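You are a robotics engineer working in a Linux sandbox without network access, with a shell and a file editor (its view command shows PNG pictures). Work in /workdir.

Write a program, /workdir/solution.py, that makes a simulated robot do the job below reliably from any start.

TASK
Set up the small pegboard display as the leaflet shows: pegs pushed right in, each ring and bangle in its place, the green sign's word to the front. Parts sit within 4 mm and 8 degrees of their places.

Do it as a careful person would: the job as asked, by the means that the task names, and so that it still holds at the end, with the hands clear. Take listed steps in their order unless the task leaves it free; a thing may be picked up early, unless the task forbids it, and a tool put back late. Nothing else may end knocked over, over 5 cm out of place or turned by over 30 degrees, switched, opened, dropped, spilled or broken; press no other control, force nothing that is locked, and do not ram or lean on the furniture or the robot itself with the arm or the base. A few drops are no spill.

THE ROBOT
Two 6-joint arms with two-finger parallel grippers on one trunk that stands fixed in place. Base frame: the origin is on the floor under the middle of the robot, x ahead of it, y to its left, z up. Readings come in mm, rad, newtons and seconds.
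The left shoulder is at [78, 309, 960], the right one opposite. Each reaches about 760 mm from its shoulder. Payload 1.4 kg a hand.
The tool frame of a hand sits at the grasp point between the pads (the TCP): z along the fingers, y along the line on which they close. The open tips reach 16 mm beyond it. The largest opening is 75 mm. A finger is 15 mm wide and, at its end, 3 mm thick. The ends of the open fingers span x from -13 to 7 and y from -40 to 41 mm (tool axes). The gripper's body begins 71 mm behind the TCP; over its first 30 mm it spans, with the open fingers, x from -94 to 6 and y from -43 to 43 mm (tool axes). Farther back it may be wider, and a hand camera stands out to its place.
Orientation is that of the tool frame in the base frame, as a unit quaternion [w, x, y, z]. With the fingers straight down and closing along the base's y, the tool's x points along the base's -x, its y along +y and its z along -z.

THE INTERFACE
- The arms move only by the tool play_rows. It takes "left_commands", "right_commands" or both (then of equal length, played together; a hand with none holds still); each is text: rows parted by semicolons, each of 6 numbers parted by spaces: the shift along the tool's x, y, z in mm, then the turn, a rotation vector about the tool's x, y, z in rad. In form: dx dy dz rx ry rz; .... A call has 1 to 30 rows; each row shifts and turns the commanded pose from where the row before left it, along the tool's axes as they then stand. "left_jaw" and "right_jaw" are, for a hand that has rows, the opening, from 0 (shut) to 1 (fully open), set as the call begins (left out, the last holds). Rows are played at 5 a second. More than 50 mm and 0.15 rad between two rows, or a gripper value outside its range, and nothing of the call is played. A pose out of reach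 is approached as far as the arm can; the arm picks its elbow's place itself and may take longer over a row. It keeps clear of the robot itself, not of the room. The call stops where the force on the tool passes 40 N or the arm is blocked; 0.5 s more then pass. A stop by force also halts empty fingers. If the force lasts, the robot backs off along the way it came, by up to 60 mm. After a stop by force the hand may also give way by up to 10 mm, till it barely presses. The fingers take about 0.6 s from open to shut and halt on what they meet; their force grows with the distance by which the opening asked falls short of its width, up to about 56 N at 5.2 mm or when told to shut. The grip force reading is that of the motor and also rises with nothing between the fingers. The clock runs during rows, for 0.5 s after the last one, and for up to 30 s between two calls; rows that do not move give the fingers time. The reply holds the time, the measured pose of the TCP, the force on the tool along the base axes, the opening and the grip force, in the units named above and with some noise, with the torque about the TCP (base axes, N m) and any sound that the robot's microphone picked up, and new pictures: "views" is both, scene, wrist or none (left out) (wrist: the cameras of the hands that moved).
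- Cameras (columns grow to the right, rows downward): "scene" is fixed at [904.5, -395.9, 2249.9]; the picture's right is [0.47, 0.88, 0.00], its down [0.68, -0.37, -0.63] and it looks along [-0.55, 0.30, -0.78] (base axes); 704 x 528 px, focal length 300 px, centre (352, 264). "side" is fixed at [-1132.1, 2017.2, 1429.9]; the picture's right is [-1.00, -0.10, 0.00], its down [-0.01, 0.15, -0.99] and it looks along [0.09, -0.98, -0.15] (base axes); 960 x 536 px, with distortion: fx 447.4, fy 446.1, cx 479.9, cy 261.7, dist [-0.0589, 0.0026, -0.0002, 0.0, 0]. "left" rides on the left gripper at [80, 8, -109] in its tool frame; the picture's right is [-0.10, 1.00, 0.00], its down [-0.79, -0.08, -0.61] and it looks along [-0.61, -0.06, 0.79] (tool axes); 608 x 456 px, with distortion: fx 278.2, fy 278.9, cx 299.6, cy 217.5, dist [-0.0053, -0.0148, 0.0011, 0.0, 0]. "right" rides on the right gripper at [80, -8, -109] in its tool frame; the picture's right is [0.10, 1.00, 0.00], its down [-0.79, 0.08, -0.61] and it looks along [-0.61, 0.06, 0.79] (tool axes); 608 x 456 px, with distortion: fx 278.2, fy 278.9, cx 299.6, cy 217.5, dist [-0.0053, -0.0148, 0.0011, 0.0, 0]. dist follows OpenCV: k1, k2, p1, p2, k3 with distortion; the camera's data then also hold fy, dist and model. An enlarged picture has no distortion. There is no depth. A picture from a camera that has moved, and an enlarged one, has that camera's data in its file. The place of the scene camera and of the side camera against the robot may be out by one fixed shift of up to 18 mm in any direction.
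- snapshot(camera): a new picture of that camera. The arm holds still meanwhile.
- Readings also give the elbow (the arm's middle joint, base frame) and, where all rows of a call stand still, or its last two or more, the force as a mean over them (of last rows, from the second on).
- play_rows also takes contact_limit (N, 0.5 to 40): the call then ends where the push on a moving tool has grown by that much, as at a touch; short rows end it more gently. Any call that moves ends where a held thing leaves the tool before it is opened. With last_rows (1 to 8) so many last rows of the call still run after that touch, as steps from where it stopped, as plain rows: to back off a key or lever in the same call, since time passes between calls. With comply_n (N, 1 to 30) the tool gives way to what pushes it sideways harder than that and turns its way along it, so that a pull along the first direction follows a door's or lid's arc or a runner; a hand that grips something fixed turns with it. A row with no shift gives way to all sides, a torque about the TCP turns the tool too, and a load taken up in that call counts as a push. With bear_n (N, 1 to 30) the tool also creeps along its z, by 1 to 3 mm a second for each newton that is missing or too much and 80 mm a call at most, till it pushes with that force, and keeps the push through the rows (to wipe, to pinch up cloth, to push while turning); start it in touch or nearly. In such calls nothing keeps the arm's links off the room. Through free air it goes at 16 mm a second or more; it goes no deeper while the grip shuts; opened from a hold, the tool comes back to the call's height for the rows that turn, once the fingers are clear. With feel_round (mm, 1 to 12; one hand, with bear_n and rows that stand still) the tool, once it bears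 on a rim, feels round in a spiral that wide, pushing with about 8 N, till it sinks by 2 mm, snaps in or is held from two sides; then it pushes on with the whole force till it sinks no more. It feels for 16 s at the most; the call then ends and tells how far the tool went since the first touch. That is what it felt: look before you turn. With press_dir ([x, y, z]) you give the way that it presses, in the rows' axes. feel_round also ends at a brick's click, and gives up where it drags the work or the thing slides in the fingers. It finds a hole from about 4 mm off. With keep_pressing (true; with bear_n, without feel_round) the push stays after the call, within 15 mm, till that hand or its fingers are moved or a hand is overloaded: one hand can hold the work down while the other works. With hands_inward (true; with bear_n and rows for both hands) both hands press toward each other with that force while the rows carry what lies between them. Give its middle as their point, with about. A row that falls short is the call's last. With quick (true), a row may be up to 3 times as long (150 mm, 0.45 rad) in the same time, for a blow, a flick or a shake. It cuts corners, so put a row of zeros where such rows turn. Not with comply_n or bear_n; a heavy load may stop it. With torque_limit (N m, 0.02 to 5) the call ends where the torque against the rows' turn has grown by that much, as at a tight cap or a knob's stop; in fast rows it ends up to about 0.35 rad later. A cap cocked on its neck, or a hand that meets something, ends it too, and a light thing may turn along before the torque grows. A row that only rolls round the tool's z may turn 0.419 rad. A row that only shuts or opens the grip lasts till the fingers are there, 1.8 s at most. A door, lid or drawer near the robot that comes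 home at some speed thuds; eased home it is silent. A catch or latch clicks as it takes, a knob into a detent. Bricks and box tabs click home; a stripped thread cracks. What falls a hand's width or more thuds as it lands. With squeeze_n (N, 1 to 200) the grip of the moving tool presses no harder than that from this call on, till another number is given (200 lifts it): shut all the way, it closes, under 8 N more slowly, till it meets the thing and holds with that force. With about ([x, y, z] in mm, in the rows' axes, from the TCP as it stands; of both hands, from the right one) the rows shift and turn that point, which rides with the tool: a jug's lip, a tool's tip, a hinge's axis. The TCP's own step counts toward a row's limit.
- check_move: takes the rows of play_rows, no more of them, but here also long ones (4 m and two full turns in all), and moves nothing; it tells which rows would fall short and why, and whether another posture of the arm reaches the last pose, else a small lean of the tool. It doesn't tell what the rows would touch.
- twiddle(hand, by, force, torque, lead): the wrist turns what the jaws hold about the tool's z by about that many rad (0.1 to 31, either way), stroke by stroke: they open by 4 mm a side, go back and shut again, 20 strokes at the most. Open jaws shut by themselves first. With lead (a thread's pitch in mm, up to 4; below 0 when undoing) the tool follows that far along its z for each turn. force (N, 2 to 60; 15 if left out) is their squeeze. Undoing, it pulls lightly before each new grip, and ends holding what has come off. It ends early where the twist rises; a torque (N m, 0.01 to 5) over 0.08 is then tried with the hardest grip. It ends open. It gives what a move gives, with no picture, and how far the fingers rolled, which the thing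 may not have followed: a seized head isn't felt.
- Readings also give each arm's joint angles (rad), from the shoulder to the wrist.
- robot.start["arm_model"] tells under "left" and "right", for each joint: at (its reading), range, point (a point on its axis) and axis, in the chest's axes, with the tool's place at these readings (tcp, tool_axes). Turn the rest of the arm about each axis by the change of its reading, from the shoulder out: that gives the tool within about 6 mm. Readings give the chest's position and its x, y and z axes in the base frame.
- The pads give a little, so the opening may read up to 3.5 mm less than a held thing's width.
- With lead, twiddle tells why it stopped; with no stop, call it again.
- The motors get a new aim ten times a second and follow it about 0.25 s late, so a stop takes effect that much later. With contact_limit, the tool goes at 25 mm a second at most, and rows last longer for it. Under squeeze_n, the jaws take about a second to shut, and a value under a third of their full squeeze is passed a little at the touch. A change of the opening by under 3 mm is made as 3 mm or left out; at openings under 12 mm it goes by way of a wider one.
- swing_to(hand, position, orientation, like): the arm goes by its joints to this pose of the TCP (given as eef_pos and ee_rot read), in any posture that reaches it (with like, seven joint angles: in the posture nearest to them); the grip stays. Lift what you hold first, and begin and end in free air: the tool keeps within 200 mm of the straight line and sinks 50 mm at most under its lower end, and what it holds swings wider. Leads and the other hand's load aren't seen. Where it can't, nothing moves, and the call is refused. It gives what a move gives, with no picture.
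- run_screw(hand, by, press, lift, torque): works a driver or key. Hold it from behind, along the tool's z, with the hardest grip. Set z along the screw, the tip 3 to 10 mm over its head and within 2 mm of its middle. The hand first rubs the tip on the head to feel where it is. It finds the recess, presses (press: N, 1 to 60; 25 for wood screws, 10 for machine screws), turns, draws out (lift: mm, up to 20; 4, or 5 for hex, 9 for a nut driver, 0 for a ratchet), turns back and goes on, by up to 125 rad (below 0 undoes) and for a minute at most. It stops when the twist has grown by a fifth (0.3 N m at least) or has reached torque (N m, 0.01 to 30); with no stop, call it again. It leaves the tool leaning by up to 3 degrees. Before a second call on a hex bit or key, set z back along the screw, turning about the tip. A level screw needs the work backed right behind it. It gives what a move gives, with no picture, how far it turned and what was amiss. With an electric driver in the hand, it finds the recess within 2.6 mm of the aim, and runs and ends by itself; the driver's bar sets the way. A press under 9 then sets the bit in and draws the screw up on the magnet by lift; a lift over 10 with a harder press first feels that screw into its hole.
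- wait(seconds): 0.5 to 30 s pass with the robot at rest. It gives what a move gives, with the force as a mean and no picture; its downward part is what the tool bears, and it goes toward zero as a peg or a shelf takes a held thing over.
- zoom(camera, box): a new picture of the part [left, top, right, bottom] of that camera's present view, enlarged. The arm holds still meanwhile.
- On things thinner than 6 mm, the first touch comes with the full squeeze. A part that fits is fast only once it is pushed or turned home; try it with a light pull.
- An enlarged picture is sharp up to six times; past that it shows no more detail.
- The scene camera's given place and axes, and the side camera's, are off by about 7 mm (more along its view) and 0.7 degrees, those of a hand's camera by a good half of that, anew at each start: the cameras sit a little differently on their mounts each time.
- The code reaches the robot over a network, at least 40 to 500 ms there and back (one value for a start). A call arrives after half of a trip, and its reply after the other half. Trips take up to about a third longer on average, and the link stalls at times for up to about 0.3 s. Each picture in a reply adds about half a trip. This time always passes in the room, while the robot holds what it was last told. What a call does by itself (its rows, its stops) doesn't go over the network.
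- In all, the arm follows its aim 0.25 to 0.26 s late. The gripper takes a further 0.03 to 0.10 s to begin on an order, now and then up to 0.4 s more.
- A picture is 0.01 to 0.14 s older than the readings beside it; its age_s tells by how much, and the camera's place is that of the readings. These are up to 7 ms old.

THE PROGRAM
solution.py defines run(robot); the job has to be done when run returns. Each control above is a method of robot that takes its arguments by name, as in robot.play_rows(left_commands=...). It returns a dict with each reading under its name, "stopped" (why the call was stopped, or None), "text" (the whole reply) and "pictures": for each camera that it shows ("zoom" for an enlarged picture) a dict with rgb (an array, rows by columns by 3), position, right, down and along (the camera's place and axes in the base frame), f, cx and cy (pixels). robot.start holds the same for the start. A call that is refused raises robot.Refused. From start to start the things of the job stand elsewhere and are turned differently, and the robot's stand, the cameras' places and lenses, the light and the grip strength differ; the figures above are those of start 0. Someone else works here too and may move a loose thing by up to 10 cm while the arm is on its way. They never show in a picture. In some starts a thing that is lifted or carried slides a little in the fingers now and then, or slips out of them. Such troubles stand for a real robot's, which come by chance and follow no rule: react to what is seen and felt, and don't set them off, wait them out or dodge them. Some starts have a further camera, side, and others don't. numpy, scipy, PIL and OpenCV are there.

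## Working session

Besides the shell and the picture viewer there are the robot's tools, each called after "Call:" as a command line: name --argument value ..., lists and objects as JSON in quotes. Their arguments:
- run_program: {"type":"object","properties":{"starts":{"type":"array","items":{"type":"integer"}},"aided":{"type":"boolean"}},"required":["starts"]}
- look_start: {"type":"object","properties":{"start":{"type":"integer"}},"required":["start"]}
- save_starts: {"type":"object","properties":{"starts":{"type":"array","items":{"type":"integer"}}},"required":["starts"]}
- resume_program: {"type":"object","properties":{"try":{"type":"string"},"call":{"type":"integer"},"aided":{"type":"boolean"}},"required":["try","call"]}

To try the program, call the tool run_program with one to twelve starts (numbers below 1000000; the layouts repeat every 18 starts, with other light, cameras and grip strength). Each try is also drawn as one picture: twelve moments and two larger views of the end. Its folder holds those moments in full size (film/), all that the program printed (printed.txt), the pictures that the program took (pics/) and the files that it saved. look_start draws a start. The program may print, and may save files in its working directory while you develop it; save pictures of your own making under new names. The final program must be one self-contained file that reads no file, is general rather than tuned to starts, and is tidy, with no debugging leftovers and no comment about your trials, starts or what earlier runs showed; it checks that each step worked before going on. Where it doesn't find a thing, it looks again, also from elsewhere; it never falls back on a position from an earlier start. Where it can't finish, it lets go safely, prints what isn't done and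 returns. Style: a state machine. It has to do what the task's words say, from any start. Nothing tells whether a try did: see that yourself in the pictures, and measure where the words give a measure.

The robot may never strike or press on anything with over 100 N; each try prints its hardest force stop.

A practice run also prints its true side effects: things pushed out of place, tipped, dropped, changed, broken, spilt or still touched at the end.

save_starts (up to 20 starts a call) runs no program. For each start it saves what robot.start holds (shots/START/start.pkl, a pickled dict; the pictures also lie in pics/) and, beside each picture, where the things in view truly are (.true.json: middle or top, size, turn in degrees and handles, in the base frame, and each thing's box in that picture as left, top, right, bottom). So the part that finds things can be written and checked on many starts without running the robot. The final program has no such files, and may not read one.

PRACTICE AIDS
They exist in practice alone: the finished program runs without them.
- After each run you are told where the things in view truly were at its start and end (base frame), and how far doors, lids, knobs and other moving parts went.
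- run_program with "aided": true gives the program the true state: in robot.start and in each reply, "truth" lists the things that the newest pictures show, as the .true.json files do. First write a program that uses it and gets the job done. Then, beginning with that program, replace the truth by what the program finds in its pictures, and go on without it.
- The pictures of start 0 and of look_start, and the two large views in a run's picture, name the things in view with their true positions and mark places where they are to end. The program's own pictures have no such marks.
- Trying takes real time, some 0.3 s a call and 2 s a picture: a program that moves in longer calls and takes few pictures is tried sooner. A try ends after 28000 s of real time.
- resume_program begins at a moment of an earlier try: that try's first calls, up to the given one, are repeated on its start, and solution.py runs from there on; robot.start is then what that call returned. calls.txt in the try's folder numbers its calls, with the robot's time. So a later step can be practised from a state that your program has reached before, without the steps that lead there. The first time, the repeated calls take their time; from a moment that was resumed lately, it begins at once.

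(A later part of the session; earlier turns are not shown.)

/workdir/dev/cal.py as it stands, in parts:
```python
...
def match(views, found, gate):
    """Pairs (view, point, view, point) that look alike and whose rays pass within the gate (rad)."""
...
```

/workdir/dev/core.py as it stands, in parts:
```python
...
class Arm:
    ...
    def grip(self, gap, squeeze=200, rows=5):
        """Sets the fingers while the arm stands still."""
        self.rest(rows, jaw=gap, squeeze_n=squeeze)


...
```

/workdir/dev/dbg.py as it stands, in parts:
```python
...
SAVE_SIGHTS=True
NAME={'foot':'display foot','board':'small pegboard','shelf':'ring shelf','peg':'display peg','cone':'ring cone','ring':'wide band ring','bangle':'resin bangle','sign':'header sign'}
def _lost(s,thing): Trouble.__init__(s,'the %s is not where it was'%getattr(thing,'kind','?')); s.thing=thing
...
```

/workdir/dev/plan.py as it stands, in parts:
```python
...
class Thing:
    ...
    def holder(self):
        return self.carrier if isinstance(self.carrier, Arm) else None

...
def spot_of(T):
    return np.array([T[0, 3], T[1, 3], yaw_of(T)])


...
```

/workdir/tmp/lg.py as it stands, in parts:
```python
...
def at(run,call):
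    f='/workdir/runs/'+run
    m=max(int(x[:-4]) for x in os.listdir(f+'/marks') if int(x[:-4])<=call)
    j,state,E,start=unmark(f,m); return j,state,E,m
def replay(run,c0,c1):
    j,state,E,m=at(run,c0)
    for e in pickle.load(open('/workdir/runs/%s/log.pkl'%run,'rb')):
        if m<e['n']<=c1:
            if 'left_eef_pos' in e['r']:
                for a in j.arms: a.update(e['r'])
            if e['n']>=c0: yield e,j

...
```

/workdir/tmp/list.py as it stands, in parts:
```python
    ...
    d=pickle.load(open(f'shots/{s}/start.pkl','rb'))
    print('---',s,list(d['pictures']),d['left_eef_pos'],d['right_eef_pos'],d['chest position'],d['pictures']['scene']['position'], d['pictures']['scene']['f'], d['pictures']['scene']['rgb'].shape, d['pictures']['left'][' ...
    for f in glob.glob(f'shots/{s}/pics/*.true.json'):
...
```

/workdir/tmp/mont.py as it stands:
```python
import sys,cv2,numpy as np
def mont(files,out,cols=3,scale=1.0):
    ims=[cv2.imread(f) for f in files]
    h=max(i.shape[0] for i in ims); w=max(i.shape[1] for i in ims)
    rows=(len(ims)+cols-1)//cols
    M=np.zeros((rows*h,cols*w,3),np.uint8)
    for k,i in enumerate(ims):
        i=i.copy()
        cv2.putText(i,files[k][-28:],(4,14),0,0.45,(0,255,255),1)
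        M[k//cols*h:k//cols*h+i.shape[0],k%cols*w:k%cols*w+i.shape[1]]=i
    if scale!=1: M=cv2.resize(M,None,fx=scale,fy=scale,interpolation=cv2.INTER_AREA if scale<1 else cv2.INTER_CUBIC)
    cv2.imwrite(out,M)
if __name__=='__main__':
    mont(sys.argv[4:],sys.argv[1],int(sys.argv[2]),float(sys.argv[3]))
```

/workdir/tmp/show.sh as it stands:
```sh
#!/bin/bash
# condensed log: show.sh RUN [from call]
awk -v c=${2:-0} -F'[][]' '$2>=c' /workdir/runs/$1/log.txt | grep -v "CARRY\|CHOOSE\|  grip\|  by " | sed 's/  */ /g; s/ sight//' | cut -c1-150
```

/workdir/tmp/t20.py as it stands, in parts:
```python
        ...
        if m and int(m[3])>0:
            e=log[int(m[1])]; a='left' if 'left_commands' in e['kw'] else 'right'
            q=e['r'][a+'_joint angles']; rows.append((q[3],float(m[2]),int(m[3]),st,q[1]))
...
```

View /workdir/tmp/m.png

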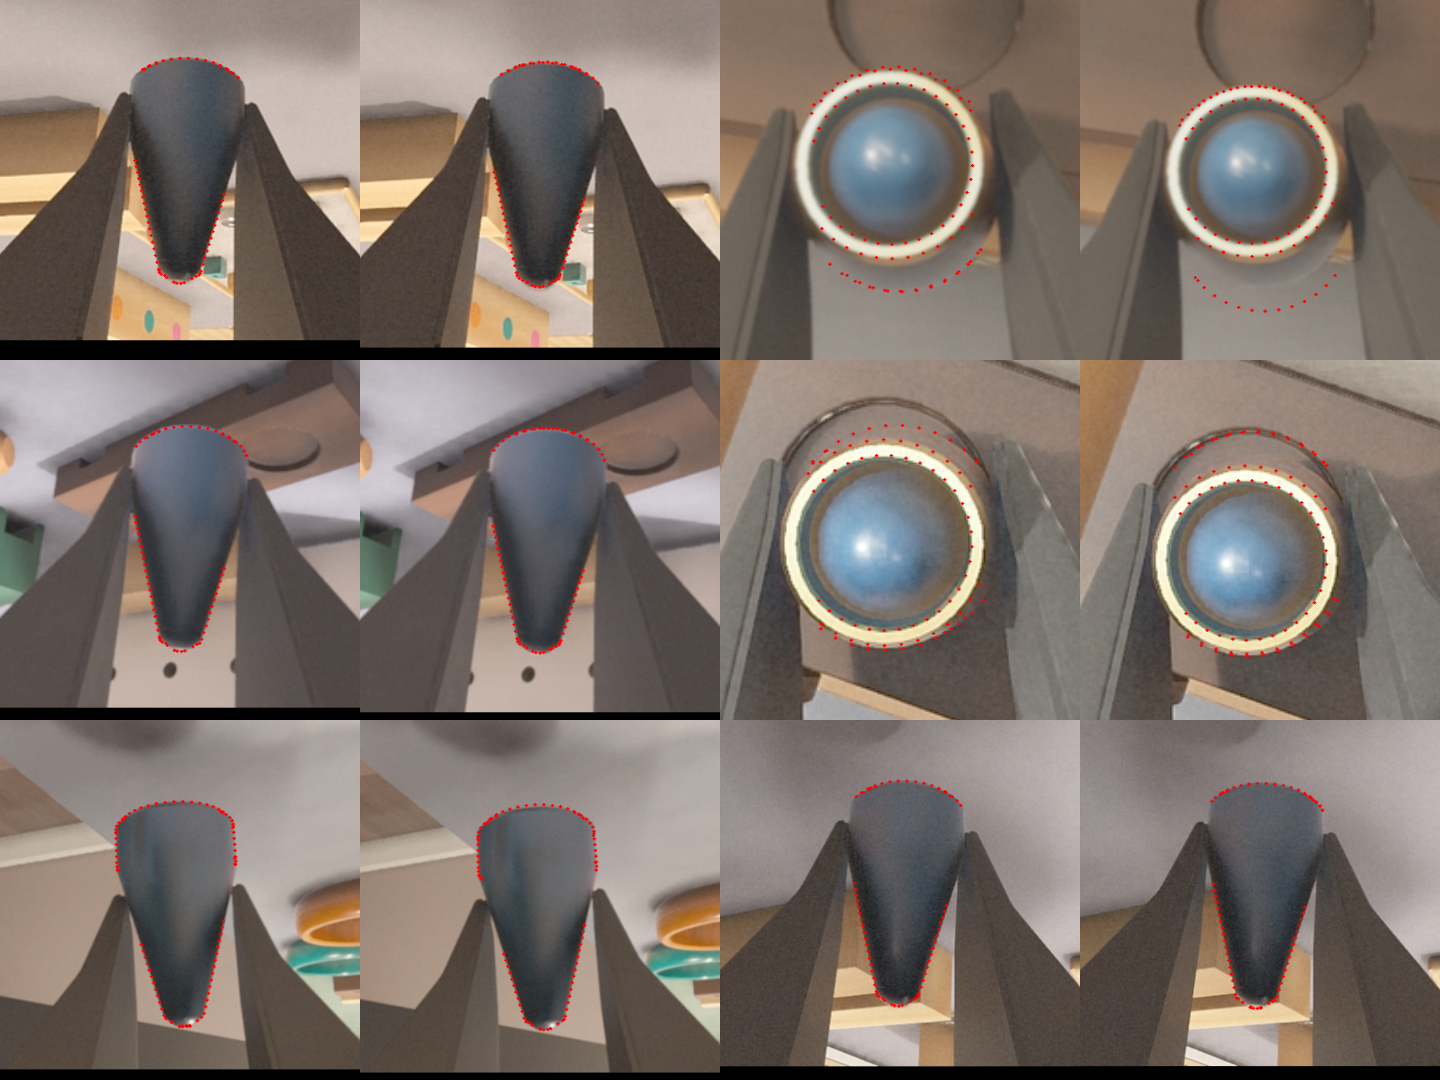

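```bash
cd /workdir; python tmp/mont.py tmp/m.png 3 0.8 runs/068_start114/s1209.jpg $(ls runs/068_start114/pics/*.png | sort -V | tail -1) runs/068_start118/s012*.jpg runs/068_start118/s0192.jpg runs/068_start114/film/$(ls runs/068_start114/film | tail -1); cat tmp/t2.py | head -30; python tmp/t2.py 068_start118 123 139
```

```text
from lg import *
np.set_printoptions(precision=1,suppress=True,linewidth=200)
run,c0,c1=sys.argv[1],int(sys.argv[2]),int(sys.argv[3])
last=None
for e,j in replay(run,c0,c1):
    k=[a for a in j.arms if a.name+'_commands' in e['kw']]
    if not k: continue
    a=k[0]; T=a.pose; r=e['r']
    print(e['n'],a.name,T[:3,3],'dq',None if last is None else (a.read-last)*1000,'F',a.force,'clear %.1f'%a.clearance(a.q,j.bench.solids(*j.bench.all('cone'))),'room %.2f'%a.room(a.q)); last=a.read
print(np.round(a.q,2).tolist())
124 right [ 760.2 -242.2  789.2] dq None F [-3.8 -1.   2. ] clear 12.8 room 0.19
125 right [ 758.6 -241.8  779.9] dq [-0.9 15.3  0.1 -6.6 -6.4  3.3] F [ 6.  -0.2  0. ] clear 4.9 room 0.19
126 right [ 755.8 -241.8  775.8] dq [-0.5  3.2 -2.8 17.2 -2.7 -0.2] F [-13.   -1.4   1.7] clear 3.6 room 0.18
127 right [ 758.8 -241.6  781.3] dq [ -0.5   7.4 -31.7  16.   -0.3  -0.8] F [-8.2 -0.2  0.5] clear 7.8 room 0.15
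128 right [ 758.6 -241.2  782.6] dq [-1.  -3.6  1.2  3.5 -3.9 -0.4] F [ 6.4  0.5 -1.5] clear 9.3 room 0.15
129 right [ 758.6 -241.3  781.6] dq [-0.3 -0.1  5.2 -6.8  1.7  0.4] F [-4.5  0.   0.5] clear 8.1 room 0.16
130 right [ 759.4 -241.4  782.3] dq [-2.1  1.6 -3.3 -2.2 -2.   6.6] F [ 3.2  0.1 -0.6] clear 8.2 room 0.16
131 right [ 759.1 -239.7  782.2] dq [ 0.4 -4.7 11.1 -8.1 -9.9 -0.4] F [ 0.  -0.4  0. ] clear 7.9 room 0.17
132 right [ 759.6 -241.1  781.6] dq [  0.8  -0.2   6.9 -12.   11.7  -5.9] F [-1.7 -0.2  1.3] clear 6.4 room 0.17
133 right [ 757.5 -241.3  779.1] dq [-0.2  1.8 -3.5 15.3 -0.1  0.3] F [-4.9 -0.8  0.4] clear 6.0 room 0.17
134 right [ 758.7 -240.9  781. ] dq [-0.2  1.4 -7.4  0.9 -1.9  0.1] F [ 5.4  0.4 -1.3] clear 7.2 room 0.16
135 right [ 757.1 -241.3  778.8] dq [ 0.2  1.1 -0.2  9.3  1.9  0. ] F [-0.8 -0.1  0.4] clear 6.5 room 0.16
136 right [ 751.7 -242.2  780.4] dq [ -1.1 -11.8  -6.3  52.1   0.3  -1.2] F [ 6.   0.7 -2.7] clear 10.5 room 0.16
137 right [ 756.  -242.4  836.4] dq [ -0.7 -78.6 -46.6  99.8   1.9  -1.8] F [-12.7   0.    0.4] clear 30.0 room 0.11
138 right [ 757.3 -242.3  838.6] dq [ 1.2 -0.1 -3.2 -4.3  1.8 -2. ] F [-0.8 -0.  -1.2] clear 30.0 room 0.11
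139 right [ 758.4 -242.2  840.1] dq [ 0.3  2.7 -8.2  0.7  0.6  0.2] F [-3.1 -0.2 -0.7] clear 30.0 room 0.10
[0.1, 1.34, 0.55, 0.27, 1.65, 0.05]
```

View /workdir/tmp/m.png

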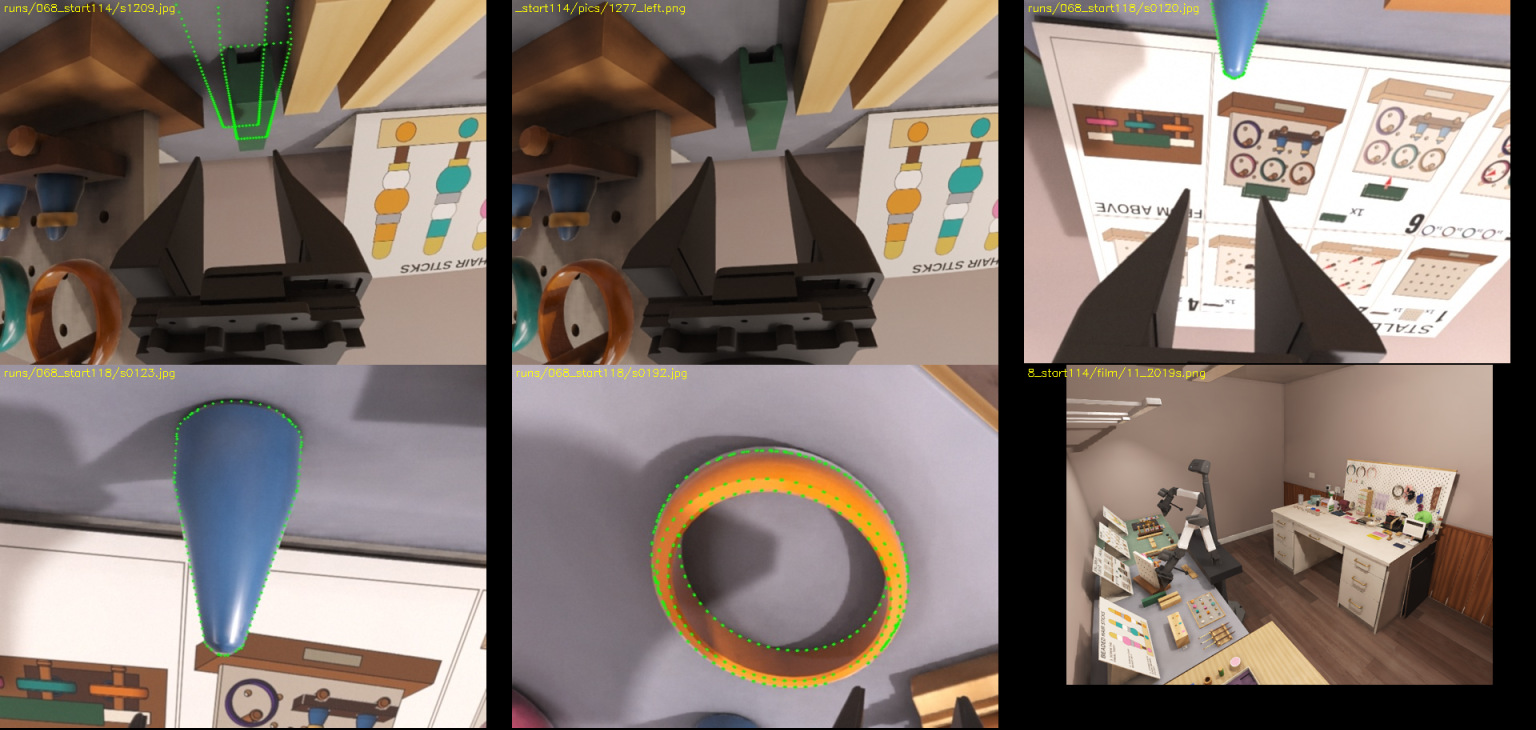

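```bash
cd /workdir; cat > tmp/c2.py <<'E'
from lg import *
np.set_printoptions(precision=1,suppress=True,linewidth=200)
for e,j in replay('068_start118',133,152):
    r=e['r']; kw=e['kw']
    if 'right_commands' in kw and e['n']<140:
        rows=np.array([[float(x) for x in s.split()] for s in kw['right_commands'].split(';')])
        a=j.arms[1]
        print(e['n'],len(rows),rows.sum(0),{k:v for k,v in kw.items() if 'commands' not in k},r['right_eef_pos'],r['right_finger_gap'],r['right_gripper_force'],r['right_force'])
    for t in r.get('truth') or []:
        if t['name']=='ring cone' and t['centre'][0]>740: print('     ',e['n'],t['centre'],t.get('size'),t.get('yaw'))
j,state,E,m=at('068_start118',137); th=j.step.thing; print(m,state,GRIPS['cone'].index(th.grip),th.grip.width)
j,state,E,m=at('068_start118',151); th=j.missing; print(m,state,th.pose)
E
cd tmp; python c2.py; grep -n "^13[5-8]" ../runs/068_start118/calls.txt | cut -c1-200; bash show.sh 068_start118 1000 | grep -v "settle\| sup \|sunk" | tail -22
```

```text
133 2 [ 1.3  1.6 -1.8 -0.   0.   0. ] {} [757.0, -249.9, 774.3] 32.9 0.1 [-4.9, -0.8, 0.4]
      133 [765.0, -252.0, 764.0] [28.0, 28.0, 48.0] 91.0
134 2 [-5.  -0.   0.1 -0.  -0.   0. ] {} [758.3, -249.6, 776.3] 32.9 0.1 [5.4, 0.4, -1.3]
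      134 [765.0, -252.0, 764.0] [28.0, 28.0, 48.0] 91.0
135 6 [ 7.2  0.2  0.9 -0.   0.  -0. ] {'squeeze_n': 20, 'right_jaw': 0.0} [756.5, -249.9, 774.2] 17.7 16.5 [-0.6, 0.5, 0.7]
      135 [765.0, -250.0, 764.0] [28.0, 28.0, 48.0] 89.0
136 3 [-21.8  -3.6 -15.5   0.    0.   -0. ] {} [751.0, -251.4, 775.9] 17.7 16.6 [6.0, 0.7, -2.7]
      136 [758.0, -251.0, 764.0] [28.0, 28.0, 48.0] 89.0
137 9 [-44.6  -2.9 -27.3   0.   -0.    0. ] {} [755.6, -251.7, 831.8] 0.0 21.8 [-12.7, 0.0, 0.4]
      137 [798.0, -257.0, 753.0] [28.0, 28.0, 48.0] -78.0
138 3 [-7.9 -0.1 -1.4  0.  -0.   0. ] {} [756.9, -251.2, 833.9] 0.0 21.6 [-1.0, 0.2, -0.5]
      138 [798.0, -257.0, 753.0] [28.0, 28.0, 48.0] -78.0
139 6 [-1.3  0.5  0.   0.  -0.  -0. ] {'squeeze_n': 200, 'right_jaw': 0.4533333333333333} [757.8, -250.9, 835.4] 34.0 0.0 [-1.9, 0.2, 0.1]
      139 [798.0, -257.0, 753.0] [28.0, 28.0, 48.0] -78.0
      140 [798.0, -257.0, 753.0] [28.0, 28.0, 48.0] -78.0
      141 [798.0, -257.0, 753.0] [28.0, 28.0, 48.0] -78.0
      142 [798.0, -257.0, 753.0] [28.0, 28.0, 48.0] -78.0
      143 [798.0, -257.0, 753.0] [28.0, 28.0, 48.0] -78.0
      144 [798.0, -257.0, 753.0] [28.0, 28.0, 48.0] -78.0
      145 [798.0, -257.0, 753.0] [28.0, 28.0, 48.0] -78.0
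      146 [798.0, -257.0, 753.0] [28.0, 28.0, 48.0] -78.0
      147 [798.0, -257.0, 753.0] [28.0, 28.0, 48.0] -78.0
      148 [798.0, -257.0, 753.0] [28.0, 28.0, 48.0] -78.0
      149 [798.0, -257.0, 753.0] [28.0, 28.0, 48.0] -78.0
      150 [798.0, -257.0, 753.0] [28.0, 28.0, 48.0] -78.0
      151 [798.0, -257.0, 753.0] [28.0, 28.0, 48.0] -78.0
      152 [798.0, -257.0, 753.0] [28.0, 28.0, 48.0] -78.0
137 State.RECOVER 15 17.759999999999998
151 State.CHOOSE [[  -0.1   -0.1    1.   803.6]
 [  -0.     1.     0.1 -246.6]
 [  -1.    -0.    -0.1  751.5]
 [   0.     0.     0.     1. ]]
135:135 237.7 s play_rows
136:136 238.9 s play_rows
137:137 241.4 s play_rows
138:138 242.6 s play_rows
[1175] CHECK ring 1920s
[1177] misfit 0.6 mm 1.2 deg [ 0.28 -0.17 -0.54]
[1177] PICK cone 1921s
[1191] PLACE cone 1937s
[1211] PICK cone 1958s
[1227] PLACE cone 1977s
[1248] PICK cone 2000s
[1270] PLACE cone 2020s
[1303] CHECK cone 2058s
[1308] misfit 1.3 mm 1.3 deg [ 0.97 0.68 -0.43]
[1308] PICK cone 2067s
[1308] TROUBLE no hand can take the cone ['pick']
[1308] RECOVER cone 2070s
[1308] PICK cone 2070s
[1308] TROUBLE no hand can take the cone ['pick']
[1308] RECOVER cone 2072s
[1308] PICK cone 2072s
[1308] TROUBLE no hand can take the cone ['pick']
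[1308] RECOVER cone 2074s
[1308] PICK cone 2074s
[1308] TROUBLE no hand can take the cone ['pick']
[1308] RECOVER cone 2076s
```

```bash
cd /workdir; cat > tmp/c3.py <<'E'
import sys,re,glob,numpy as np
from collections import defaultdict
D=defaultdict(list)
for f in sorted(glob.glob('/workdir/runs/06[1-9]_*/log.txt')+glob.glob('/workdir/runs/0[7-9]*/log.txt')):
    for l in open(f):
        m=re.match(r'\[(\d+)\]\s+sight (\w+) (held)? ?(FAILED)? ?sup (\S+)/(\S+) n (\d+) d \[([^\]]*)\] \[([^\]]*)\] ?(?:err \[([^\]]*)\])?',re.sub(' +',' ',l))
        if not m or int(m[7])<24: continue
        d=np.linalg.norm([float(x) for x in m[8].split()]); e=np.linalg.norm([float(x) for x in m[10].split()]) if m[10] else np.nan
        D[m[2]+' '+(m[3] or '')].append((float(m[5]),float(m[6]),d,e,bool(m[4]),f.split('/')[3]+':'+m[1]))
for k,v in sorted(D.items()):
    a=np.array([x[:5] for x in v],float); ok=a[:,4]==0
    print(k,len(v),'sup',np.percentile(a[ok,0],[1,5,50]).round(2),'edges',np.percentile(a[ok,1],[1,5,50]).round(2))
    for x in v:
        if x[4] or x[2]>7: print('      ','FAILED' if x[4] else 'moved ','%.2f/%.2f d %.0f err %.0f'%x[:4],x[5])
E
python tmp/c3.py
```

```text
board  1833 sup [0.48 0.71 0.95] edges [0.78 0.85 0.96]
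       FAILED 0.19/0.21 d 2 err 18 061_start55:595
       moved  0.88/0.94 d 16 err 1 061_start55:595
       FAILED 0.17/0.20 d 2 err 19 061_start55:600
       moved  0.84/0.92 d 19 err 1 061_start55:600
       FAILED 0.12/0.15 d 3 err 21 061_start55:606
       moved  0.83/0.91 d 22 err 1 061_start55:606
       FAILED 0.14/0.14 d 5 err 30 061_start55:628
       FAILED 0.44/0.50 d 18 err 12 061_start55:628
       moved  0.71/0.83 d 25 err 3 061_start55:628
       FAILED 0.12/0.12 d 3 err 25 061_start55:631
       moved  0.48/0.54 d 22 err 4 061_start55:631
       FAILED 0.14/0.17 d 5 err 20 061_start55:640
       moved  0.50/0.52 d 18 err 8 061_start55:640
       FAILED 0.21/0.26 d 7 err 14 061_start55:651
       moved  0.78/0.96 d 22 err 1 061_start55:651
       moved  0.10/0.86 d 10 err 11 061_start59:99
       FAILED 0.11/0.43 d 3 err 5 064_start64:891
       FAILED 0.04/0.72 d 1 err 2 064_start65:99
       moved  0.95/0.96 d 23 err 23 066_start111:150
board held 97 sup [0.81 0.86 0.93] edges [0.86 0.9  0.95]
       moved  0.68/0.70 d 9 err 3 068_start120:340
       FAILED 0.18/0.22 d 4 err 8 068_start120:377
       moved  0.94/0.97 d 9 err 2 068_start120:377
cone  564 sup [0.72 0.77 0.94] edges [0.72 0.77 0.91]
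       moved  0.98/0.88 d 8 err 3 061_start63:1020
       moved  1.00/1.00 d 9 err 8 064_start68:904
       moved  0.99/0.96 d 8 err 3 064_start68:915
       moved  0.95/0.95 d 10 err 2 064_start68:940
       moved  1.00/1.00 d 9 err 2 064_start68:959
cone held 336 sup [0.01 0.29 0.93] edges [0.74 0.8  0.94]
foot  226 sup [0.74 0.81 0.97] edges [0.9  0.93 0.99]
       moved  0.95/0.96 d 7 err 1 061_start55:144
       moved  0.94/0.95 d 12 err 3 061_start56:126
       moved  0.94/0.96 d 8 err 1 061_start57:185
       FAILED 0.07/0.14 d 4 err 82 061_start58:80
       moved  0.92/0.96 d 7 err 4 061_start58:169
       moved  0.93/0.94 d 10 err 2 061_start59:151
       moved  0.94/0.96 d 12 err 1 061_start60:143
       moved  0.92/0.93 d 9 err 4 061_start61:174
       moved  0.96/0.97 d 7 err 1 064_start64:470
       moved  0.96/0.97 d 7 err 2 064_start65:253
       moved  0.94/0.94 d 10 err 3 064_start66:323
       moved  0.96/0.98 d 7 err 2 064_start71:218
       moved  0.91/0.93 d 12 err 3 064_start72:224
       moved  0.93/0.94 d 10 err 1 064_start78:152
       moved  0.97/0.97 d 7 err 2 066_start111:232
       moved  0.99/1.00 d 9 err 2 067_start111:188
       moved  0.99/0.99 d 10 err 3 067_start111:257
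       moved  1.00/1.00 d 8 err 2 067_start111:296
       moved  0.91/0.94 d 10 err 2 068_start113:95
       moved  0.95/0.98 d 8 err 1 068_start113:164
       moved  0.99/0.99 d 11 err 2 068_start114:136
       FAILED 0.10/0.22 d 2 err 75 068_start115:115
       moved  0.93/0.96 d 8 err 2 068_start115:206
       moved  0.99/0.99 d 8 err 2 068_start116:225
       moved  0.97/1.00 d 8 err 3 068_start117:143
       moved  1.00/1.00 d 15 err 2 068_start118:402
       moved  1.00/1.00 d 8 err 2 068_start119:137
       moved  0.89/0.93 d 13 err 2 068_start120:340
       moved  0.97/0.98 d 8 err 2 068_start120:402
orange  71 sup [0.45 0.47 0.66] edges [0.76 0.77 0.89]
       FAILED 0.39/0.67 d 0 err 1 068_start118:192
       FAILED 0.38/0.68 d 0 err 1 068_start118:192
orange held 63 sup [0.37 0.44 0.58] edges [0.77 0.78 0.87]
peg  655 sup [0.48 0.58 0.83] edges [0.66 0.72 0.93]
       FAILED 0.32/0.36 d 2 err 5 061_start56:450
       FAILED 0.27/0.45 d 1 err 11 061_start56:525
       FAILED 0.39/0.65 d 1 err 2 064_start65:320
       FAILED 0.38/0.64 d 1 err 2 064_start65:320
       FAILED 0.19/0.44 d 3 err 12 064_start68:523
       FAILED 0.23/0.44 d 5 err 13 064_start68:613
       FAILED 0.25/0.41 d 3 err 6 064_start70:623
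       FAILED 0.25/0.44 d 3 err 6 064_start70:736
       FAILED 0.42/0.60 d 1 err 1 064_start71:1330
       FAILED 0.41/0.59 d 1 err 1 064_start71:1330
       moved  0.45/0.77 d 8 err 4 064_start72:375
       FAILED 0.29/0.32 d 2 err 6 064_start78:480
       FAILED 0.25/0.34 d 2 err 7 064_start78:562
       moved  0.77/0.78 d 8 err 1 068_start113:1009
       FAILED 0.37/0.43 d 2 err 6 068_start114:445
       moved  0.99/0.99 d 9 err 1 068_start114:445
       FAILED 0.31/0.40 d 2 err 6 068_start114:521
       moved  0.84/0.99 d 9 err 1 068_start114:521
       FAILED 0.21/0.46 d 2 err 6 068_start118:962
       moved  0.79/0.84 d 9 err 1 068_start118:962
peg held 1539 sup [0.54 0.61 0.82] edges [0.77 0.83 0.97]
       FAILED 0.38/0.49 d 5 err 4 068_start117:349
       FAILED 0.38/0.40 d 2 err 1 068_start117:349
       FAILED 0.30/0.39 d 2 err 2 068_start117:352
       FAILED 0.37/0.39 d 10 err 11 068_start117:352
pink  82 sup [0.58 0.61 0.79] edges [0.71 0.72 0.83]
pink held 76 sup [0.54 0.6  0.72] edges [0.69 0.74 0.82]
purple  153 sup [0.54 0.64 0.82] edges [0.72 0.77 0.89]
       moved  0.69/0.83 d 7 err 3 068_start118:312
       FAILED 0.02/0.02 d 2 err 47 068_start120:1349
       FAILED 0.04/0.09 d 11 err 47 068_start120:1349
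purple held 146 sup [0.51 0.57 0.76] edges [0.71 0.75 0.85]
ring  208 sup [0.74 0.78 0.94] edges [0.77 0.81 0.95]
       FAILED 0.00/0.00 d 0 err 55 061_start55:702
       FAILED 0.00/0.01 d 2 err 67 061_start60:910
       FAILED 0.00/0.00 d 1 err 92 068_start116:761
       FAILED 0.00/0.00 d 2 err 94 068_start116:761
ring held 210 sup [0.76 0.78 0.91] edges [0.79 0.81 0.92]
shelf  334 sup [0.55 0.73 0.96] edges [0.77 0.85 0.96]
       FAILED 0.13/0.28 d 3 err 16 064_start64:1285
       FAILED 0.13/0.24 d 1 err 17 064_start64:1285
       FAILED 0.17/0.22 d 2 err 17 064_start64:1288
       FAILED 0.18/0.24 d 3 err 16 064_start64:1288
       FAILED 0.19/0.25 d 1 err 17 064_start64:1293
       FAILED 0.16/0.23 d 2 err 16 064_start64:1293
       FAILED 0.13/0.23 d 2 err 17 064_start64:1299
       FAILED 0.13/0.24 d 2 err 17 064_start64:1299
       FAILED 0.16/0.25 d 2 err 17 064_start64:1305
       FAILED 0.14/0.26 d 3 err 17 064_start64:1305
       FAILED 0.17/0.25 d 1 err 17 064_start64:1336
       FAILED 0.17/0.24 d 2 err 16 064_start64:1336
       FAILED 0.13/0.24 d 2 err 17 064_start64:1342
       FAILED 0.13/0.26 d 1 err 18 064_start64:1342
       FAILED 0.17/0.30 d 2 err 17 064_start64:1348
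       FAILED 0.17/0.30 d 2 err 17 064_start64:1348
       FAILED 0.16/0.23 d 1 err 17 064_start64:1379
       FAILED 0.17/0.24 d 2 err 16 064_start64:1379
       FAILED 0.12/0.24 d 3 err 16 064_start64:1385
       FAILED 0.13/0.25 d 3 err 16 064_start64:1385
       FAILED 0.16/0.26 d 1 err 17 064_start64:1391
       FAILED 0.14/0.26 d 2 err 16 064_start64:1391
       FAILED 0.18/0.26 d 1 err 18 064_start64:1423
       FAILED 0.17/0.22 d 4 err 16 064_start64:1423
       FAILED 0.10/0.22 d 2 err 17 064_start64:1429
       FAILED 0.11/0.24 d 2 err 17 064_start64:1429
       FAILED 0.20/0.29 d 2 err 17 064_start64:1435
       FAILED 0.16/0.26 d 2 err 17 064_start64:1435
shelf held 222 sup [0.51 0.77 0.95] edges [0.52 0.77 0.96]
sign  75 sup [0.55 0.65 0.87] edges [0.75 0.82 0.95]
       FAILED 0.00/0.37 d 24 err nan 068_start114:1209
       moved  0.53/0.63 d 21 err nan 068_start114:1209
sign held 95 sup [0.44 0.55 0.74] edges [0.69 0.72 0.85]
teal  70 sup [0.52 0.58 0.77] edges [0.78 0.81 0.92]
       FAILED 0.04/0.07 d 4 err 64 061_start56:1015
teal held 62 sup [0.44 0.5  0.61] edges [0.75 0.81 0.91]
```

```bash
cd /workdir; bash tmp/show.sh 068_start120 300 | head -48; python tmp/mont.py tmp/m.png 3 0.8 $(ls runs/068_start120/s03{2,3,4,5,6,7}*.jpg | head -9)
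```

```text
[301] PLACE board 794s
[306] foot sup 0.91/0.99 n 238 d [-0.5 4.4 0.5] [0.1 0.1 0.3] err [ 0.4 1.8 -0.1]
[306] board held sup 0.96/0.96 n 312 d [-0.8 1.8 -0. ] [-0.2 -0. -0. ] err [0.5 0.4 0.9]
[309] foot sup 0.88/0.99 n 252 d [-0.2 -0.2 -0.2] [-0.1 0.2 0.1] err [ 0.3 1.6 -0.3]
[309] board held sup 0.95/0.98 n 384 d [-0.5 -2.1 0.9] [ 0.2 0. -0.1] err [0.3 0.8 0.3]
[310] settle 0.70 in 1
[312] foot sup 0.81/0.98 n 252 d [ 0.1 -0.3 -0.1] [-0.1 0.3 0.1] err [ 0.3 1.3 -0.4]
[312] board held sup 0.95/0.99 n 395 d [ 0.1 -0.1 0.2] [-0. 0. 0.1] err [0.4 0.7 0.3]
[315] settle 1.33 in 2
[329] foot sup 0.97/0.99 n 150 d [-4.4 -1. 0.4] [ 0.2 -0.5 1.2] err [ 0.9 1.4 -0. ]
[329] board held sup 0.93/0.98 n 349 d [ 0.8 1.9 -2.8] [-0.5 1.3 -0.3] err [0.7 1. 0.7]
[329] TROUBLE the board has not gone into the slot ['place']
[329] RECOVER board 864s
[334] PLACE board 877s
[340] foot sup 0.89/0.93 n 268 d [-12.7 2.1 -0. ] [ 0. -0. 1.] err [ 0.3 1.7 -0. ]
[340] board held sup 0.68/0.70 n 378 d [-5.5 -1.3 7.3] [ 0.5 -5.8 -0.6] err [-0.3 -1.4 2.2]
[343] foot sup 0.95/1.00 n 224 d [ 0.1 -0.3 0.2] [-0. -0. -0.] err [0.4 1.4 0.2]
[343] board held sup 0.88/0.96 n 450 d [-0.1 -0.2 -0.4] [-0.4 0.8 0.9] err [0.1 0.8 1.1]
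[348] settle 1.33 in 5
[350] foot sup 0.83/1.00 n 217 d [ 0.4 0. -0.1] [ 0.1 -0. -0. ] err [0.8 1.4 0.1]
[350] board held sup 0.88/0.98 n 487 d [1. 1.2 0. ] [-0. -0. -0.1] err [-0.6 0.5 1.4]
[351] settle 0.95 in 0
[365] foot sup 0.93/0.99 n 156 d [-6.2 -2.3 -0.3] [ 0.1 -0.1 1. ] err [ 1.6 2.2 -0.2]
[365] board held sup 0.92/0.96 n 437 d [ 0.1 0.1 -1.8] [-0.1 1.2 -0. ] err [-0.1 0.8 1.2]
[365] TROUBLE the board has not gone into the slot ['place']
[365] RECOVER board 949s
[367] TROUBLE the left arm was held up ['recover', 'withdraw', 'move']
[367] RECOVER board 956s
[370] PLACE board 959s
[377] foot sup 0.78/0.87 n 240 d [-3.9 4.9 0.2] [-0.1 0.1 -0.9] err [0.8 2.2 0.1]
[377] board held FAILED sup 0.18/0.22 n 290 d [0.6 0.5 3.5] [-0.7 -1.2 0.1] err [-3. 7.8 0. ]
[377] board held sup 0.94/0.97 n 316 d [-4.5 -1.6 7.5] [ 0.4 -5.1 -0.1] err [-0.6 1.5 0.9]
[380] foot sup 0.91/0.98 n 245 d [-0.2 -0.1 -0.1] [-0.2 -0. -0.2] err [ 0.6 2.1 -0. ]
[380] board held sup 0.84/0.95 n 316 d [-1.3 0.5 -0.5] [-0.1 -0.2 0.2] err [0.1 1.3 0.7]
[383] settle 0.68 in 3
[385] foot sup 0.91/0.99 n 205 d [ 0. -0.1 0.2] [ 0.1 -0.1 -0. ] err [0.6 2. 0.1]
[385] board held sup 0.86/0.98 n 334 d [ 0.7 0.4 -0.1] [-0. 0.1 -0.1] err [-0.1 1.2 0.6]
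[388] settle 0.56 in 2
[402] foot sup 0.97/0.98 n 194 d [-8.3 0.8 -0.2] [0. 0.1 0.9] err [ 0.3 1.8 -0.1]
[402] board held sup 0.90/0.98 n 314 d [-1.1 0.6 0.6] [-0.3 -0.3 0.3] err [-0.4 1.7 0.1]
[406] CHECK board 1042s
[408] foot sup 0.97/0.99 n 193 d [-0. -0.2 -0. ] [-0. 0. 0.] err [ 0.3 1.7 -0.1]
[408] board sup 0.89/0.98 n 314 d [-1.4 0.4 0.7] [-0.2 -0.1 -0.2] err [-0.4 0.8 1.1]
[408] misfit 0.6 mm 0.1 deg [-0.03 -0.17 0.55]
[408] PICK peg 1043s
[413] peg sup 0.98/0.98 n 178 d [-0.2 0.6 0.7] [ 0. -0.3 0.3] err [-0.4 1. 0.7]
[416] peg sup 0.96/0.97 n 195 d [ 0.2 0.3 -0.2] [ 0. -0.2 -0.1] err [-0.2 1.3 0.6]
[418] settle 0.63 in 1ls: cannot access 'runs/068_start120/s033*.jpg': No such file or directory
```

View /workdir/tmp/m.png

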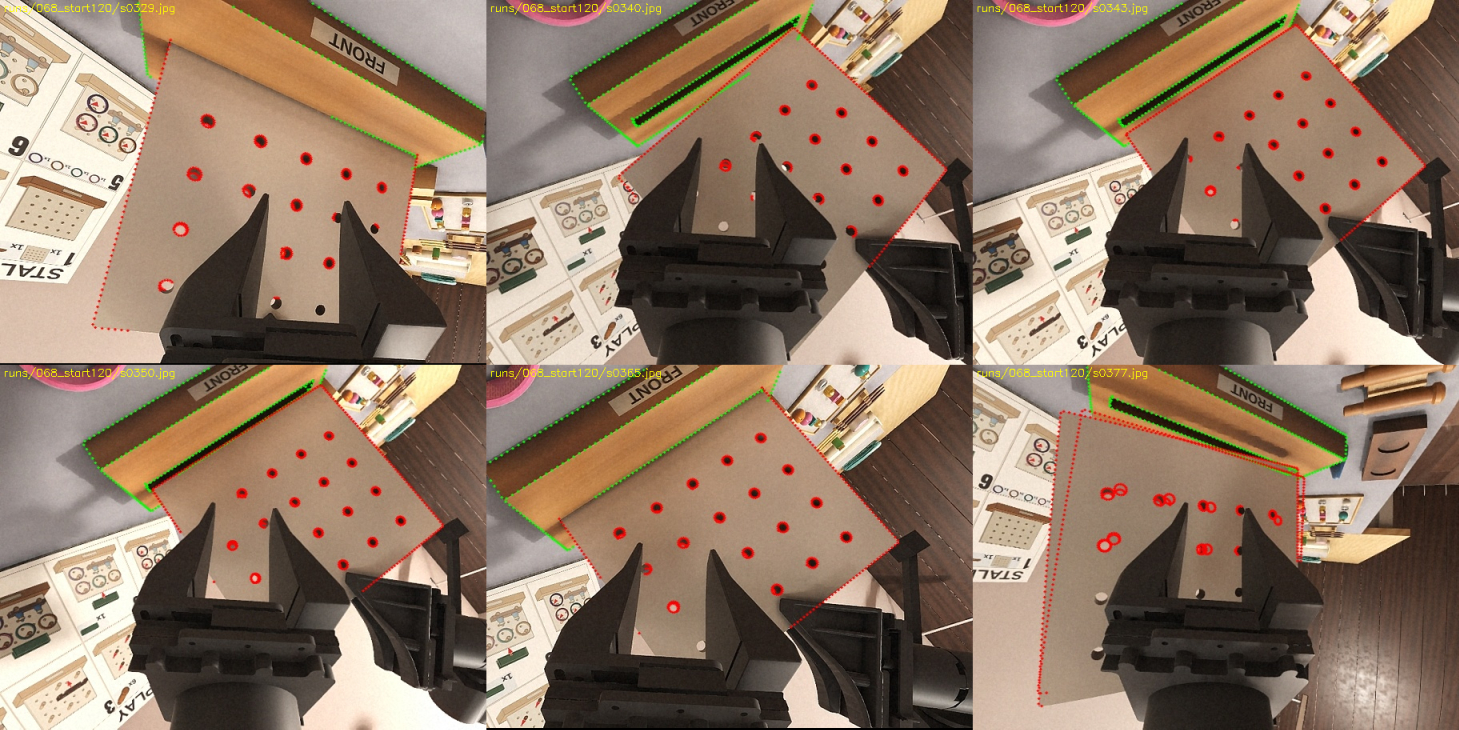

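```bash
cd /workdir/tmp; cat > c2.py <<'E'
from lg import *
np.set_printoptions(precision=1,suppress=True,linewidth=200)
for c in (329,365):
    j,state,E,m=at('068_start120',c); b=j.bench; off=inv(j.step.place)@b.board.pose; print(m,state,off[:3,3],np.degrees(log(off[:3,:3])),GRIPS['board'].index(b.board.grip),b.board.holder.q.round(2).tolist(),spot_of(b.foot.pose))
for c0,c1 in ((312,330),(388,402)):
  for e,j in replay('068_start120',c0,c1):
    if 'left_commands' in e['kw']:
        t={x['name']:x for x in e['r'].get('truth') or []}; a=j.arms[0]
        off=inv(j.step.place)@j.bench.board.pose
        print(e['n'],off[:3,3],np.degrees(log(off[:3,:3])),a.force,t['small pegboard']['centre'],t['display foot']['centre'],t['display foot']['yaw'])
E
python c2.py
```

```text
329 State.RECOVER [ 1.4  0.3 12.2] [-0.1  1.1 -0.2] 2 [-0.28, 0.47, 1.42, 0.53, 2.06, 0.44] [526.4  90.3  37.8]
365 State.RECOVER [0.1 0.3 8.9] [-0.3  1.  -0.3] 2 [-0.31, 0.43, 1.46, 0.57, 1.99, 0.41] [508.1  89.8  39.8]
313 [-9.9  3.  43. ] [-3.  -9.6  0.8] [ 7.3 -2.  -2.2] [545.0, 82.0, 904.0] [546.0, 84.0, 757.0] -55.0
314 [-12.8   5.8  40.6] [-2.3 -9.1  0.6] [ 0.6  1.  -5.9] [541.0, 82.0, 902.0] [546.0, 84.0, 757.0] -55.0
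315 [-12.6   5.5  41. ] [-2.4 -9.2  0.7] [ 1.5 -0.6 -5.8] [541.0, 82.0, 903.0] [546.0, 84.0, 757.0] -55.0
316 [-11.1   2.7  33.5] [ -3.  -10.    0.7] [ 5.8 -2.2 -1.3] [544.0, 81.0, 895.0] [546.0, 84.0, 757.0] -55.0
317 [-19.    9.4  26.7] [-2.5 -8.9  0.9] [ 4.6 -1.4 -1.3] [535.0, 83.0, 890.0] [545.0, 85.0, 757.0] -54.0
318 [-17.6  13.3  26. ] [-2.3 -6.2  0.8] [-2.1 -0.4 -2.6] [533.0, 85.0, 890.0] [541.0, 85.0, 757.0] -54.0
319 [-12.9  14.8  24.2] [-2.1 -2.9  1.1] [-3.9  0.4 -5.8] [537.0, 90.0, 888.0] [538.0, 86.0, 757.0] -53.0
320 [-9.1 15.8 19.9] [-1.8 -0.4  1.3] [-3.6  0.8 -5.6] [539.0, 92.0, 883.0] [536.0, 86.0, 757.0] -53.0
321 [-6.9 16.5 16.9] [-1.4  1.9  1.2] [-8.   1.5 -8.2] [541.0, 95.0, 880.0] [534.0, 86.0, 757.0] -53.0
322 [-7.3 15.6 15.9] [-0.9  2.3  1.2] [-5.1  0.  -4.5] [541.0, 95.0, 879.0] [533.0, 86.0, 757.0] -53.0
323 [-7.2 14.3 14.5] [0.2 2.4 1.2] [-1.7  1.7 -3.3] [542.0, 94.0, 878.0] [534.0, 86.0, 757.0] -53.0
324 [-7.5 14.7 13.9] [0.7 2.5 1.2] [-7.   4.1 -3.8] [543.0, 93.0, 878.0] [534.0, 86.0, 757.0] -53.0
325 [-7.3 14.3 13.5] [0.6 2.5 1.2] [-0.7  1.6  3. ] [543.0, 93.0, 878.0] [534.0, 86.0, 757.0] -53.0
326 [-2.2  4.1 11.7] [-1.2  1.3  1. ] [-3.2  1.5  0.8] [549.0, 89.0, 876.0] [541.0, 83.0, 757.0] -53.0
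327 [-5.5  8.4  5.4] [-0.1  1.9  1.1] [ 0.8  0.4 10.6] [549.0, 89.0, 875.0] [541.0, 83.0, 757.0] -53.0
330 [-3.9  4.8 10.5] [-1.   1.5  0.9] [ 3.1 -0.4  2.6] [549.0, 89.0, 875.0] [541.0, 83.0, 757.0] -53.0
388 [-15.3  16.1  44.2] [  2.  -10.   -0.3] [ 9.1 -4.1 -1.9] [514.0, 84.0, 904.0] [519.0, 87.0, 757.0] -52.0
389 [-15.4  15.4  35.7] [  1.2 -10.4  -0.3] [ 4.7 -2.  -0.2] [514.0, 84.0, 896.0] [519.0, 87.0, 757.0] -52.0
390 [-22.8  21.1  29.8] [ 1.8 -9.5 -0. ] [ 3.7  0.  -1.8] [506.0, 85.0, 892.0] [519.0, 87.0, 757.0] -52.0
391 [-19.   25.6  29.2] [ 2.  -6.9 -0.2] [-3.5  1.  -6.6] [505.0, 88.0, 892.0] [514.0, 88.0, 757.0] -52.0
392 [-13.6  25.2  27.9] [ 2.3 -4.1 -0.1] [-2.7  1.  -5.3] [510.0, 91.0, 890.0] [514.0, 88.0, 757.0] -52.0
393 [-9.6 25.2 24.3] [ 2.4 -1.6 -0.1] [-3.8  0.4 -6. ] [513.0, 94.0, 886.0] [513.0, 88.0, 757.0] -52.0
394 [-6.  25.9 22.5] [ 2.4  0.5 -0.1] [-3.   0.7 -5.4] [515.0, 97.0, 884.0] [512.0, 88.0, 757.0] -52.0
395 [-6.9 23.8 20.1] [ 3.2  1.1 -0.2] [-3.1  0.9 -7.4] [516.0, 97.0, 882.0] [511.0, 88.0, 757.0] -51.0
396 [-6.7 23.2 15.2] [ 4.2  1.4 -0.1] [-2.   0.9 -5.1] [517.0, 96.0, 877.0] [510.0, 88.0, 757.0] -51.0
397 [-7.1 21.9 11.7] [ 5.1  1.3 -0.2] [-4.2  2.7 -4.5] [517.0, 95.0, 874.0] [510.0, 88.0, 757.0] -51.0
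398 [-7.1 21.9 11.5] [ 5.1  1.3 -0.2] [2.4 0.  2.1] [517.0, 95.0, 873.0] [510.0, 88.0, 757.0] -51.0
399 [-4.5 17.8  8.3] [ 4.3  0.8 -0.3] [-0.7  1.2  2.8] [520.0, 93.0, 870.0] [512.0, 87.0, 757.0] -51.0
400 [-7.3 27.1 -2.3] [ 6.3  1.4 -0.2] [ 3.7 -1.9 11.8] [518.0, 94.0, 864.0] [511.0, 88.0, 757.0] -51.0
```

```bash
cd /workdir; bash tmp/show.sh 068_start120 1325 | grep -v settle | head -30; grep -n "teal" runs/068_start115/log.txt | head -3 | cut -c1-40;  bash tmp/show.sh 068_start115 1040 | grep -v "settle\|board sup" | grep -A14 "PLACE teal" | head -50
```

```text
[1326] purple held sup 0.87/0.84 n 161 d [ 0.6 1.4 -1.6] [ 5.5 0.1 -0.3] err [0.7 0.1 0.5]
[1326] PLACE purple 2200s
[1329] purple held sup 0.88/0.92 n 161 d [-0.1 -0.2 0.4] [-0.1 0. -0. ] err [0.5 0.3 0.1]
[1332] purple held sup 0.85/0.86 n 161 d [ 0.1 0.2 -0.3] [-0.2 0.1 0. ] err [-0.2 0.8 0.6]
[1343] purple sup 0.83/0.84 n 242 d [-0.1 0.2 -0.1] [-0.1 0. 0. ] err [-0.3 1. 0.9]
[1343] PICK purple 2218s
[1349] purple FAILED sup 0.02/0.02 n 224 d [-1.7 -0.7 -0.3] [-0.1 0.1 0. ] err [-16.1 -44.6 0.7]
[1349] purple FAILED sup 0.04/0.09 n 222 d [-10.6 4. 0. ] [ 0. -0. -0.] err [-24.8 -39.8 1. ]
[1349] TROUBLE the purple is not where it was ['pick', 'approach']
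[1349] RECOVER purple 2226s
[1350] SEARCH purple 2227s
[1360] PICK purple 2244s
[1365] purple sup 0.82/0.82 n 232 d [-2.2 -1.2 -1.1] [-0.2 -0.5 -0.1] err [-2.1 -1.5 0.7]
[1368] purple sup 0.71/0.78 n 216 d [ 0.5 0.1 -0. ] [-0.3 -0.2 -0. ] err [-1.6 -1.4 0.7]
[1374] purple held sup 0.81/0.80 n 161 d [-1.4 -0.2 -4.4] [-8.5 -1.6 1.1] err [-0.8 -1.5 1. ]
[1374] PLACE purple 2261s
[1377] board sup 0.72/1.00 n 85 d [0.8 1.8 0.1] [ 0.2 -0. 0.1] err [ 0.3 -0.6 -0.2]
[1377] purple held sup 0.93/0.95 n 157 d [ 0.3 -0.3 -0.6] [-0.5 -0.1 -0.1] err [-0.9 -0.2 0.9]
[1380] board sup 0.67/1.00 n 57 d [0.2 0.4 0.1] [-0.1 0. 0.2] err [ 0.4 -0.2 -0.1]
[1380] purple held sup 0.57/0.87 n 135 d [-0.3 0.1 0.3] [ 0.3 -0.1 0.1] err [ 0.4 -0.3 0.8]
[1394] CHECK purple 2287s
[1396] board sup 0.41/0.94 n 102 d [-0.9 -2.1 0.2] [-0.1 0.1 -0.3] err [-0.5 -2.3 0.1]
[1396] purple sup 0.53/0.88 n 181 d [-0.1 0.1 -0.3] [ 1.3 -1.6 -0.3] err [-1.3 -2.5 1. ]
[1396] misfit 0.3 mm 2.1 deg [ 0. 0.16 -0.27]
[1396] PICK sign 2288s
[1400] sign sup 1.00/1.00 n 96 d [ 1.2 0.5 -0.6] [-0.4 -0. 0.6] 
[1403] sign sup 0.96/0.99 n 113 d [-0.1 -1.6 -0.4] [ 0. 0.3 -0.2] err [ 0.8 -0.2 0.4]
[1414] sign held sup 0.70/0.87 n 82 d [-0.6 -0.4 0.6] [ 0.3 0. -0.1] err [ 0.1 -1.5 0.4]
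[1414] PLACE sign 2305s
[1418] board sup 0.82/0.99 n 267 d [0.5 3.4 0.6] [-0. 0.3 0.5] err [-0. 1.1 0.7]
497:[1075] PICK teal 2036s
498:[1079]   sight teal   sup 0.84/0.92 
499:[1082]   sight teal   sup 0.75/0.88 
[1089] PLACE teal 2051s
[1092] teal held sup 0.50/0.83 n 161 d [ 3.8 0.7 -4.7] [-10.1 -3.3 -1.5] err [-1. -0.9 -0.1]
[1092] TROUBLE the teal has shifted in the hand ['place']
[1092] RECOVER teal 2060s
[1095] teal held sup 0.53/0.86 n 163 d [-0.2 0.2 0.4] [-0.6 -1.3 -0.1] err [-0.1 -0.6 0. ]
[1095] PLACE teal 2063s
[1098] teal held sup 0.61/0.90 n 164 d [ 0.1 0. -0.1] [-0.1 -0.4 -0. ] err [-0.2 -0. 0.3]
[1101] teal held sup 0.56/0.89 n 147 d [ 0. -0.1 -0.2] [-0.3 -1.2 -0. ] err [-0.8 -0.3 0.2]
[1110] CHECK teal 2082s
[1112] teal sup 0.69/0.77 n 226 d [-0.3 0.1 -0.7] [ 2.5 -7.3 7.5] err [-1.9 0.1 -0.2]
[1112] misfit 0.8 mm 10.7 deg [-0.3 0.19 -0.72]
[1112] PICK teal 2083s
[1118] teal sup 0.87/0.94 n 197 d [-0.2 -2.4 0.4] [-2.2 5.7 -4.3] err [-2. -2.3 0.2]
[1121] teal sup 0.82/0.98 n 185 d [ 0.6 0.9 -0.3] [-0.1 0.1 0.2] err [-1.5 -1.4 -0. ]
[1134] teal held sup 0.79/0.84 n 161 d [-0.1 -0.3 -3.8] [-8.4 -2.2 0.9] err [-1.1 -1.4 0.3]
[1134] PLACE teal 2106s
[1137] teal held sup 0.84/0.92 n 161 d [ 0.2 -0.1 -0.2] [ 0. -0. -0.1] err [-0.4 -0.4 -0.4]
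[1140] teal held sup 0.72/0.92 n 146 d [-0.4 0.1 0.4] [ 0.2 -0.2 0.1] err [ 0.4 -0.5 -0.4]
[1152] CHECK teal 2127s
[1154] teal sup 0.80/0.96 n 182 d [-0.8 1.3 -0.4] [ 0.7 -1.8 -0.2] err [-1.1 -1.7 -0.1]
[1154] misfit 1.6 mm 1.9 deg [-0.3 1.52 -0.36]
[1154] PICK pink 2129s
[1158] pink sup 0.89/0.89 n 228 d [ 0.8 0.5 -0.2] [-0.3 0.1 -0.1] err [ -0.4 117.3 0.2]
[1161] pink sup 0.87/0.81 n 220 d [-0.1 -0.2 -0.5] [-0. 0.1 -0. ] err [ -0.5 117.1 -0.3]
[1170] pink held sup 0.84/0.79 n 160 d [-1.6 -0. -4.5] [-8.6 -0.3 1.2] err [ -1.7 120.4 60.4]
[1170] PLACE pink 2147s
[1173] pink held sup 0.77/0.83 n 159 d [-0. -0.1 0.2] [ 0.1 -0.1 0. ] err [ -16.5 -106.6 11.6]
[1176] pink held sup 0.79/0.81 n 124 d [ 0.2 -0.1 -0.2] [ 0.1 0.1 -0.1] err [ 32.6 -85.3 10.9]
[1189] CHECK pink 2169s
[1191] pink sup 0.75/0.90 n 183 d [-1.2 1.2 -0.3] [ 0.7 -1.9 0.5] err [ 31.6 -85.8 0.1]
```

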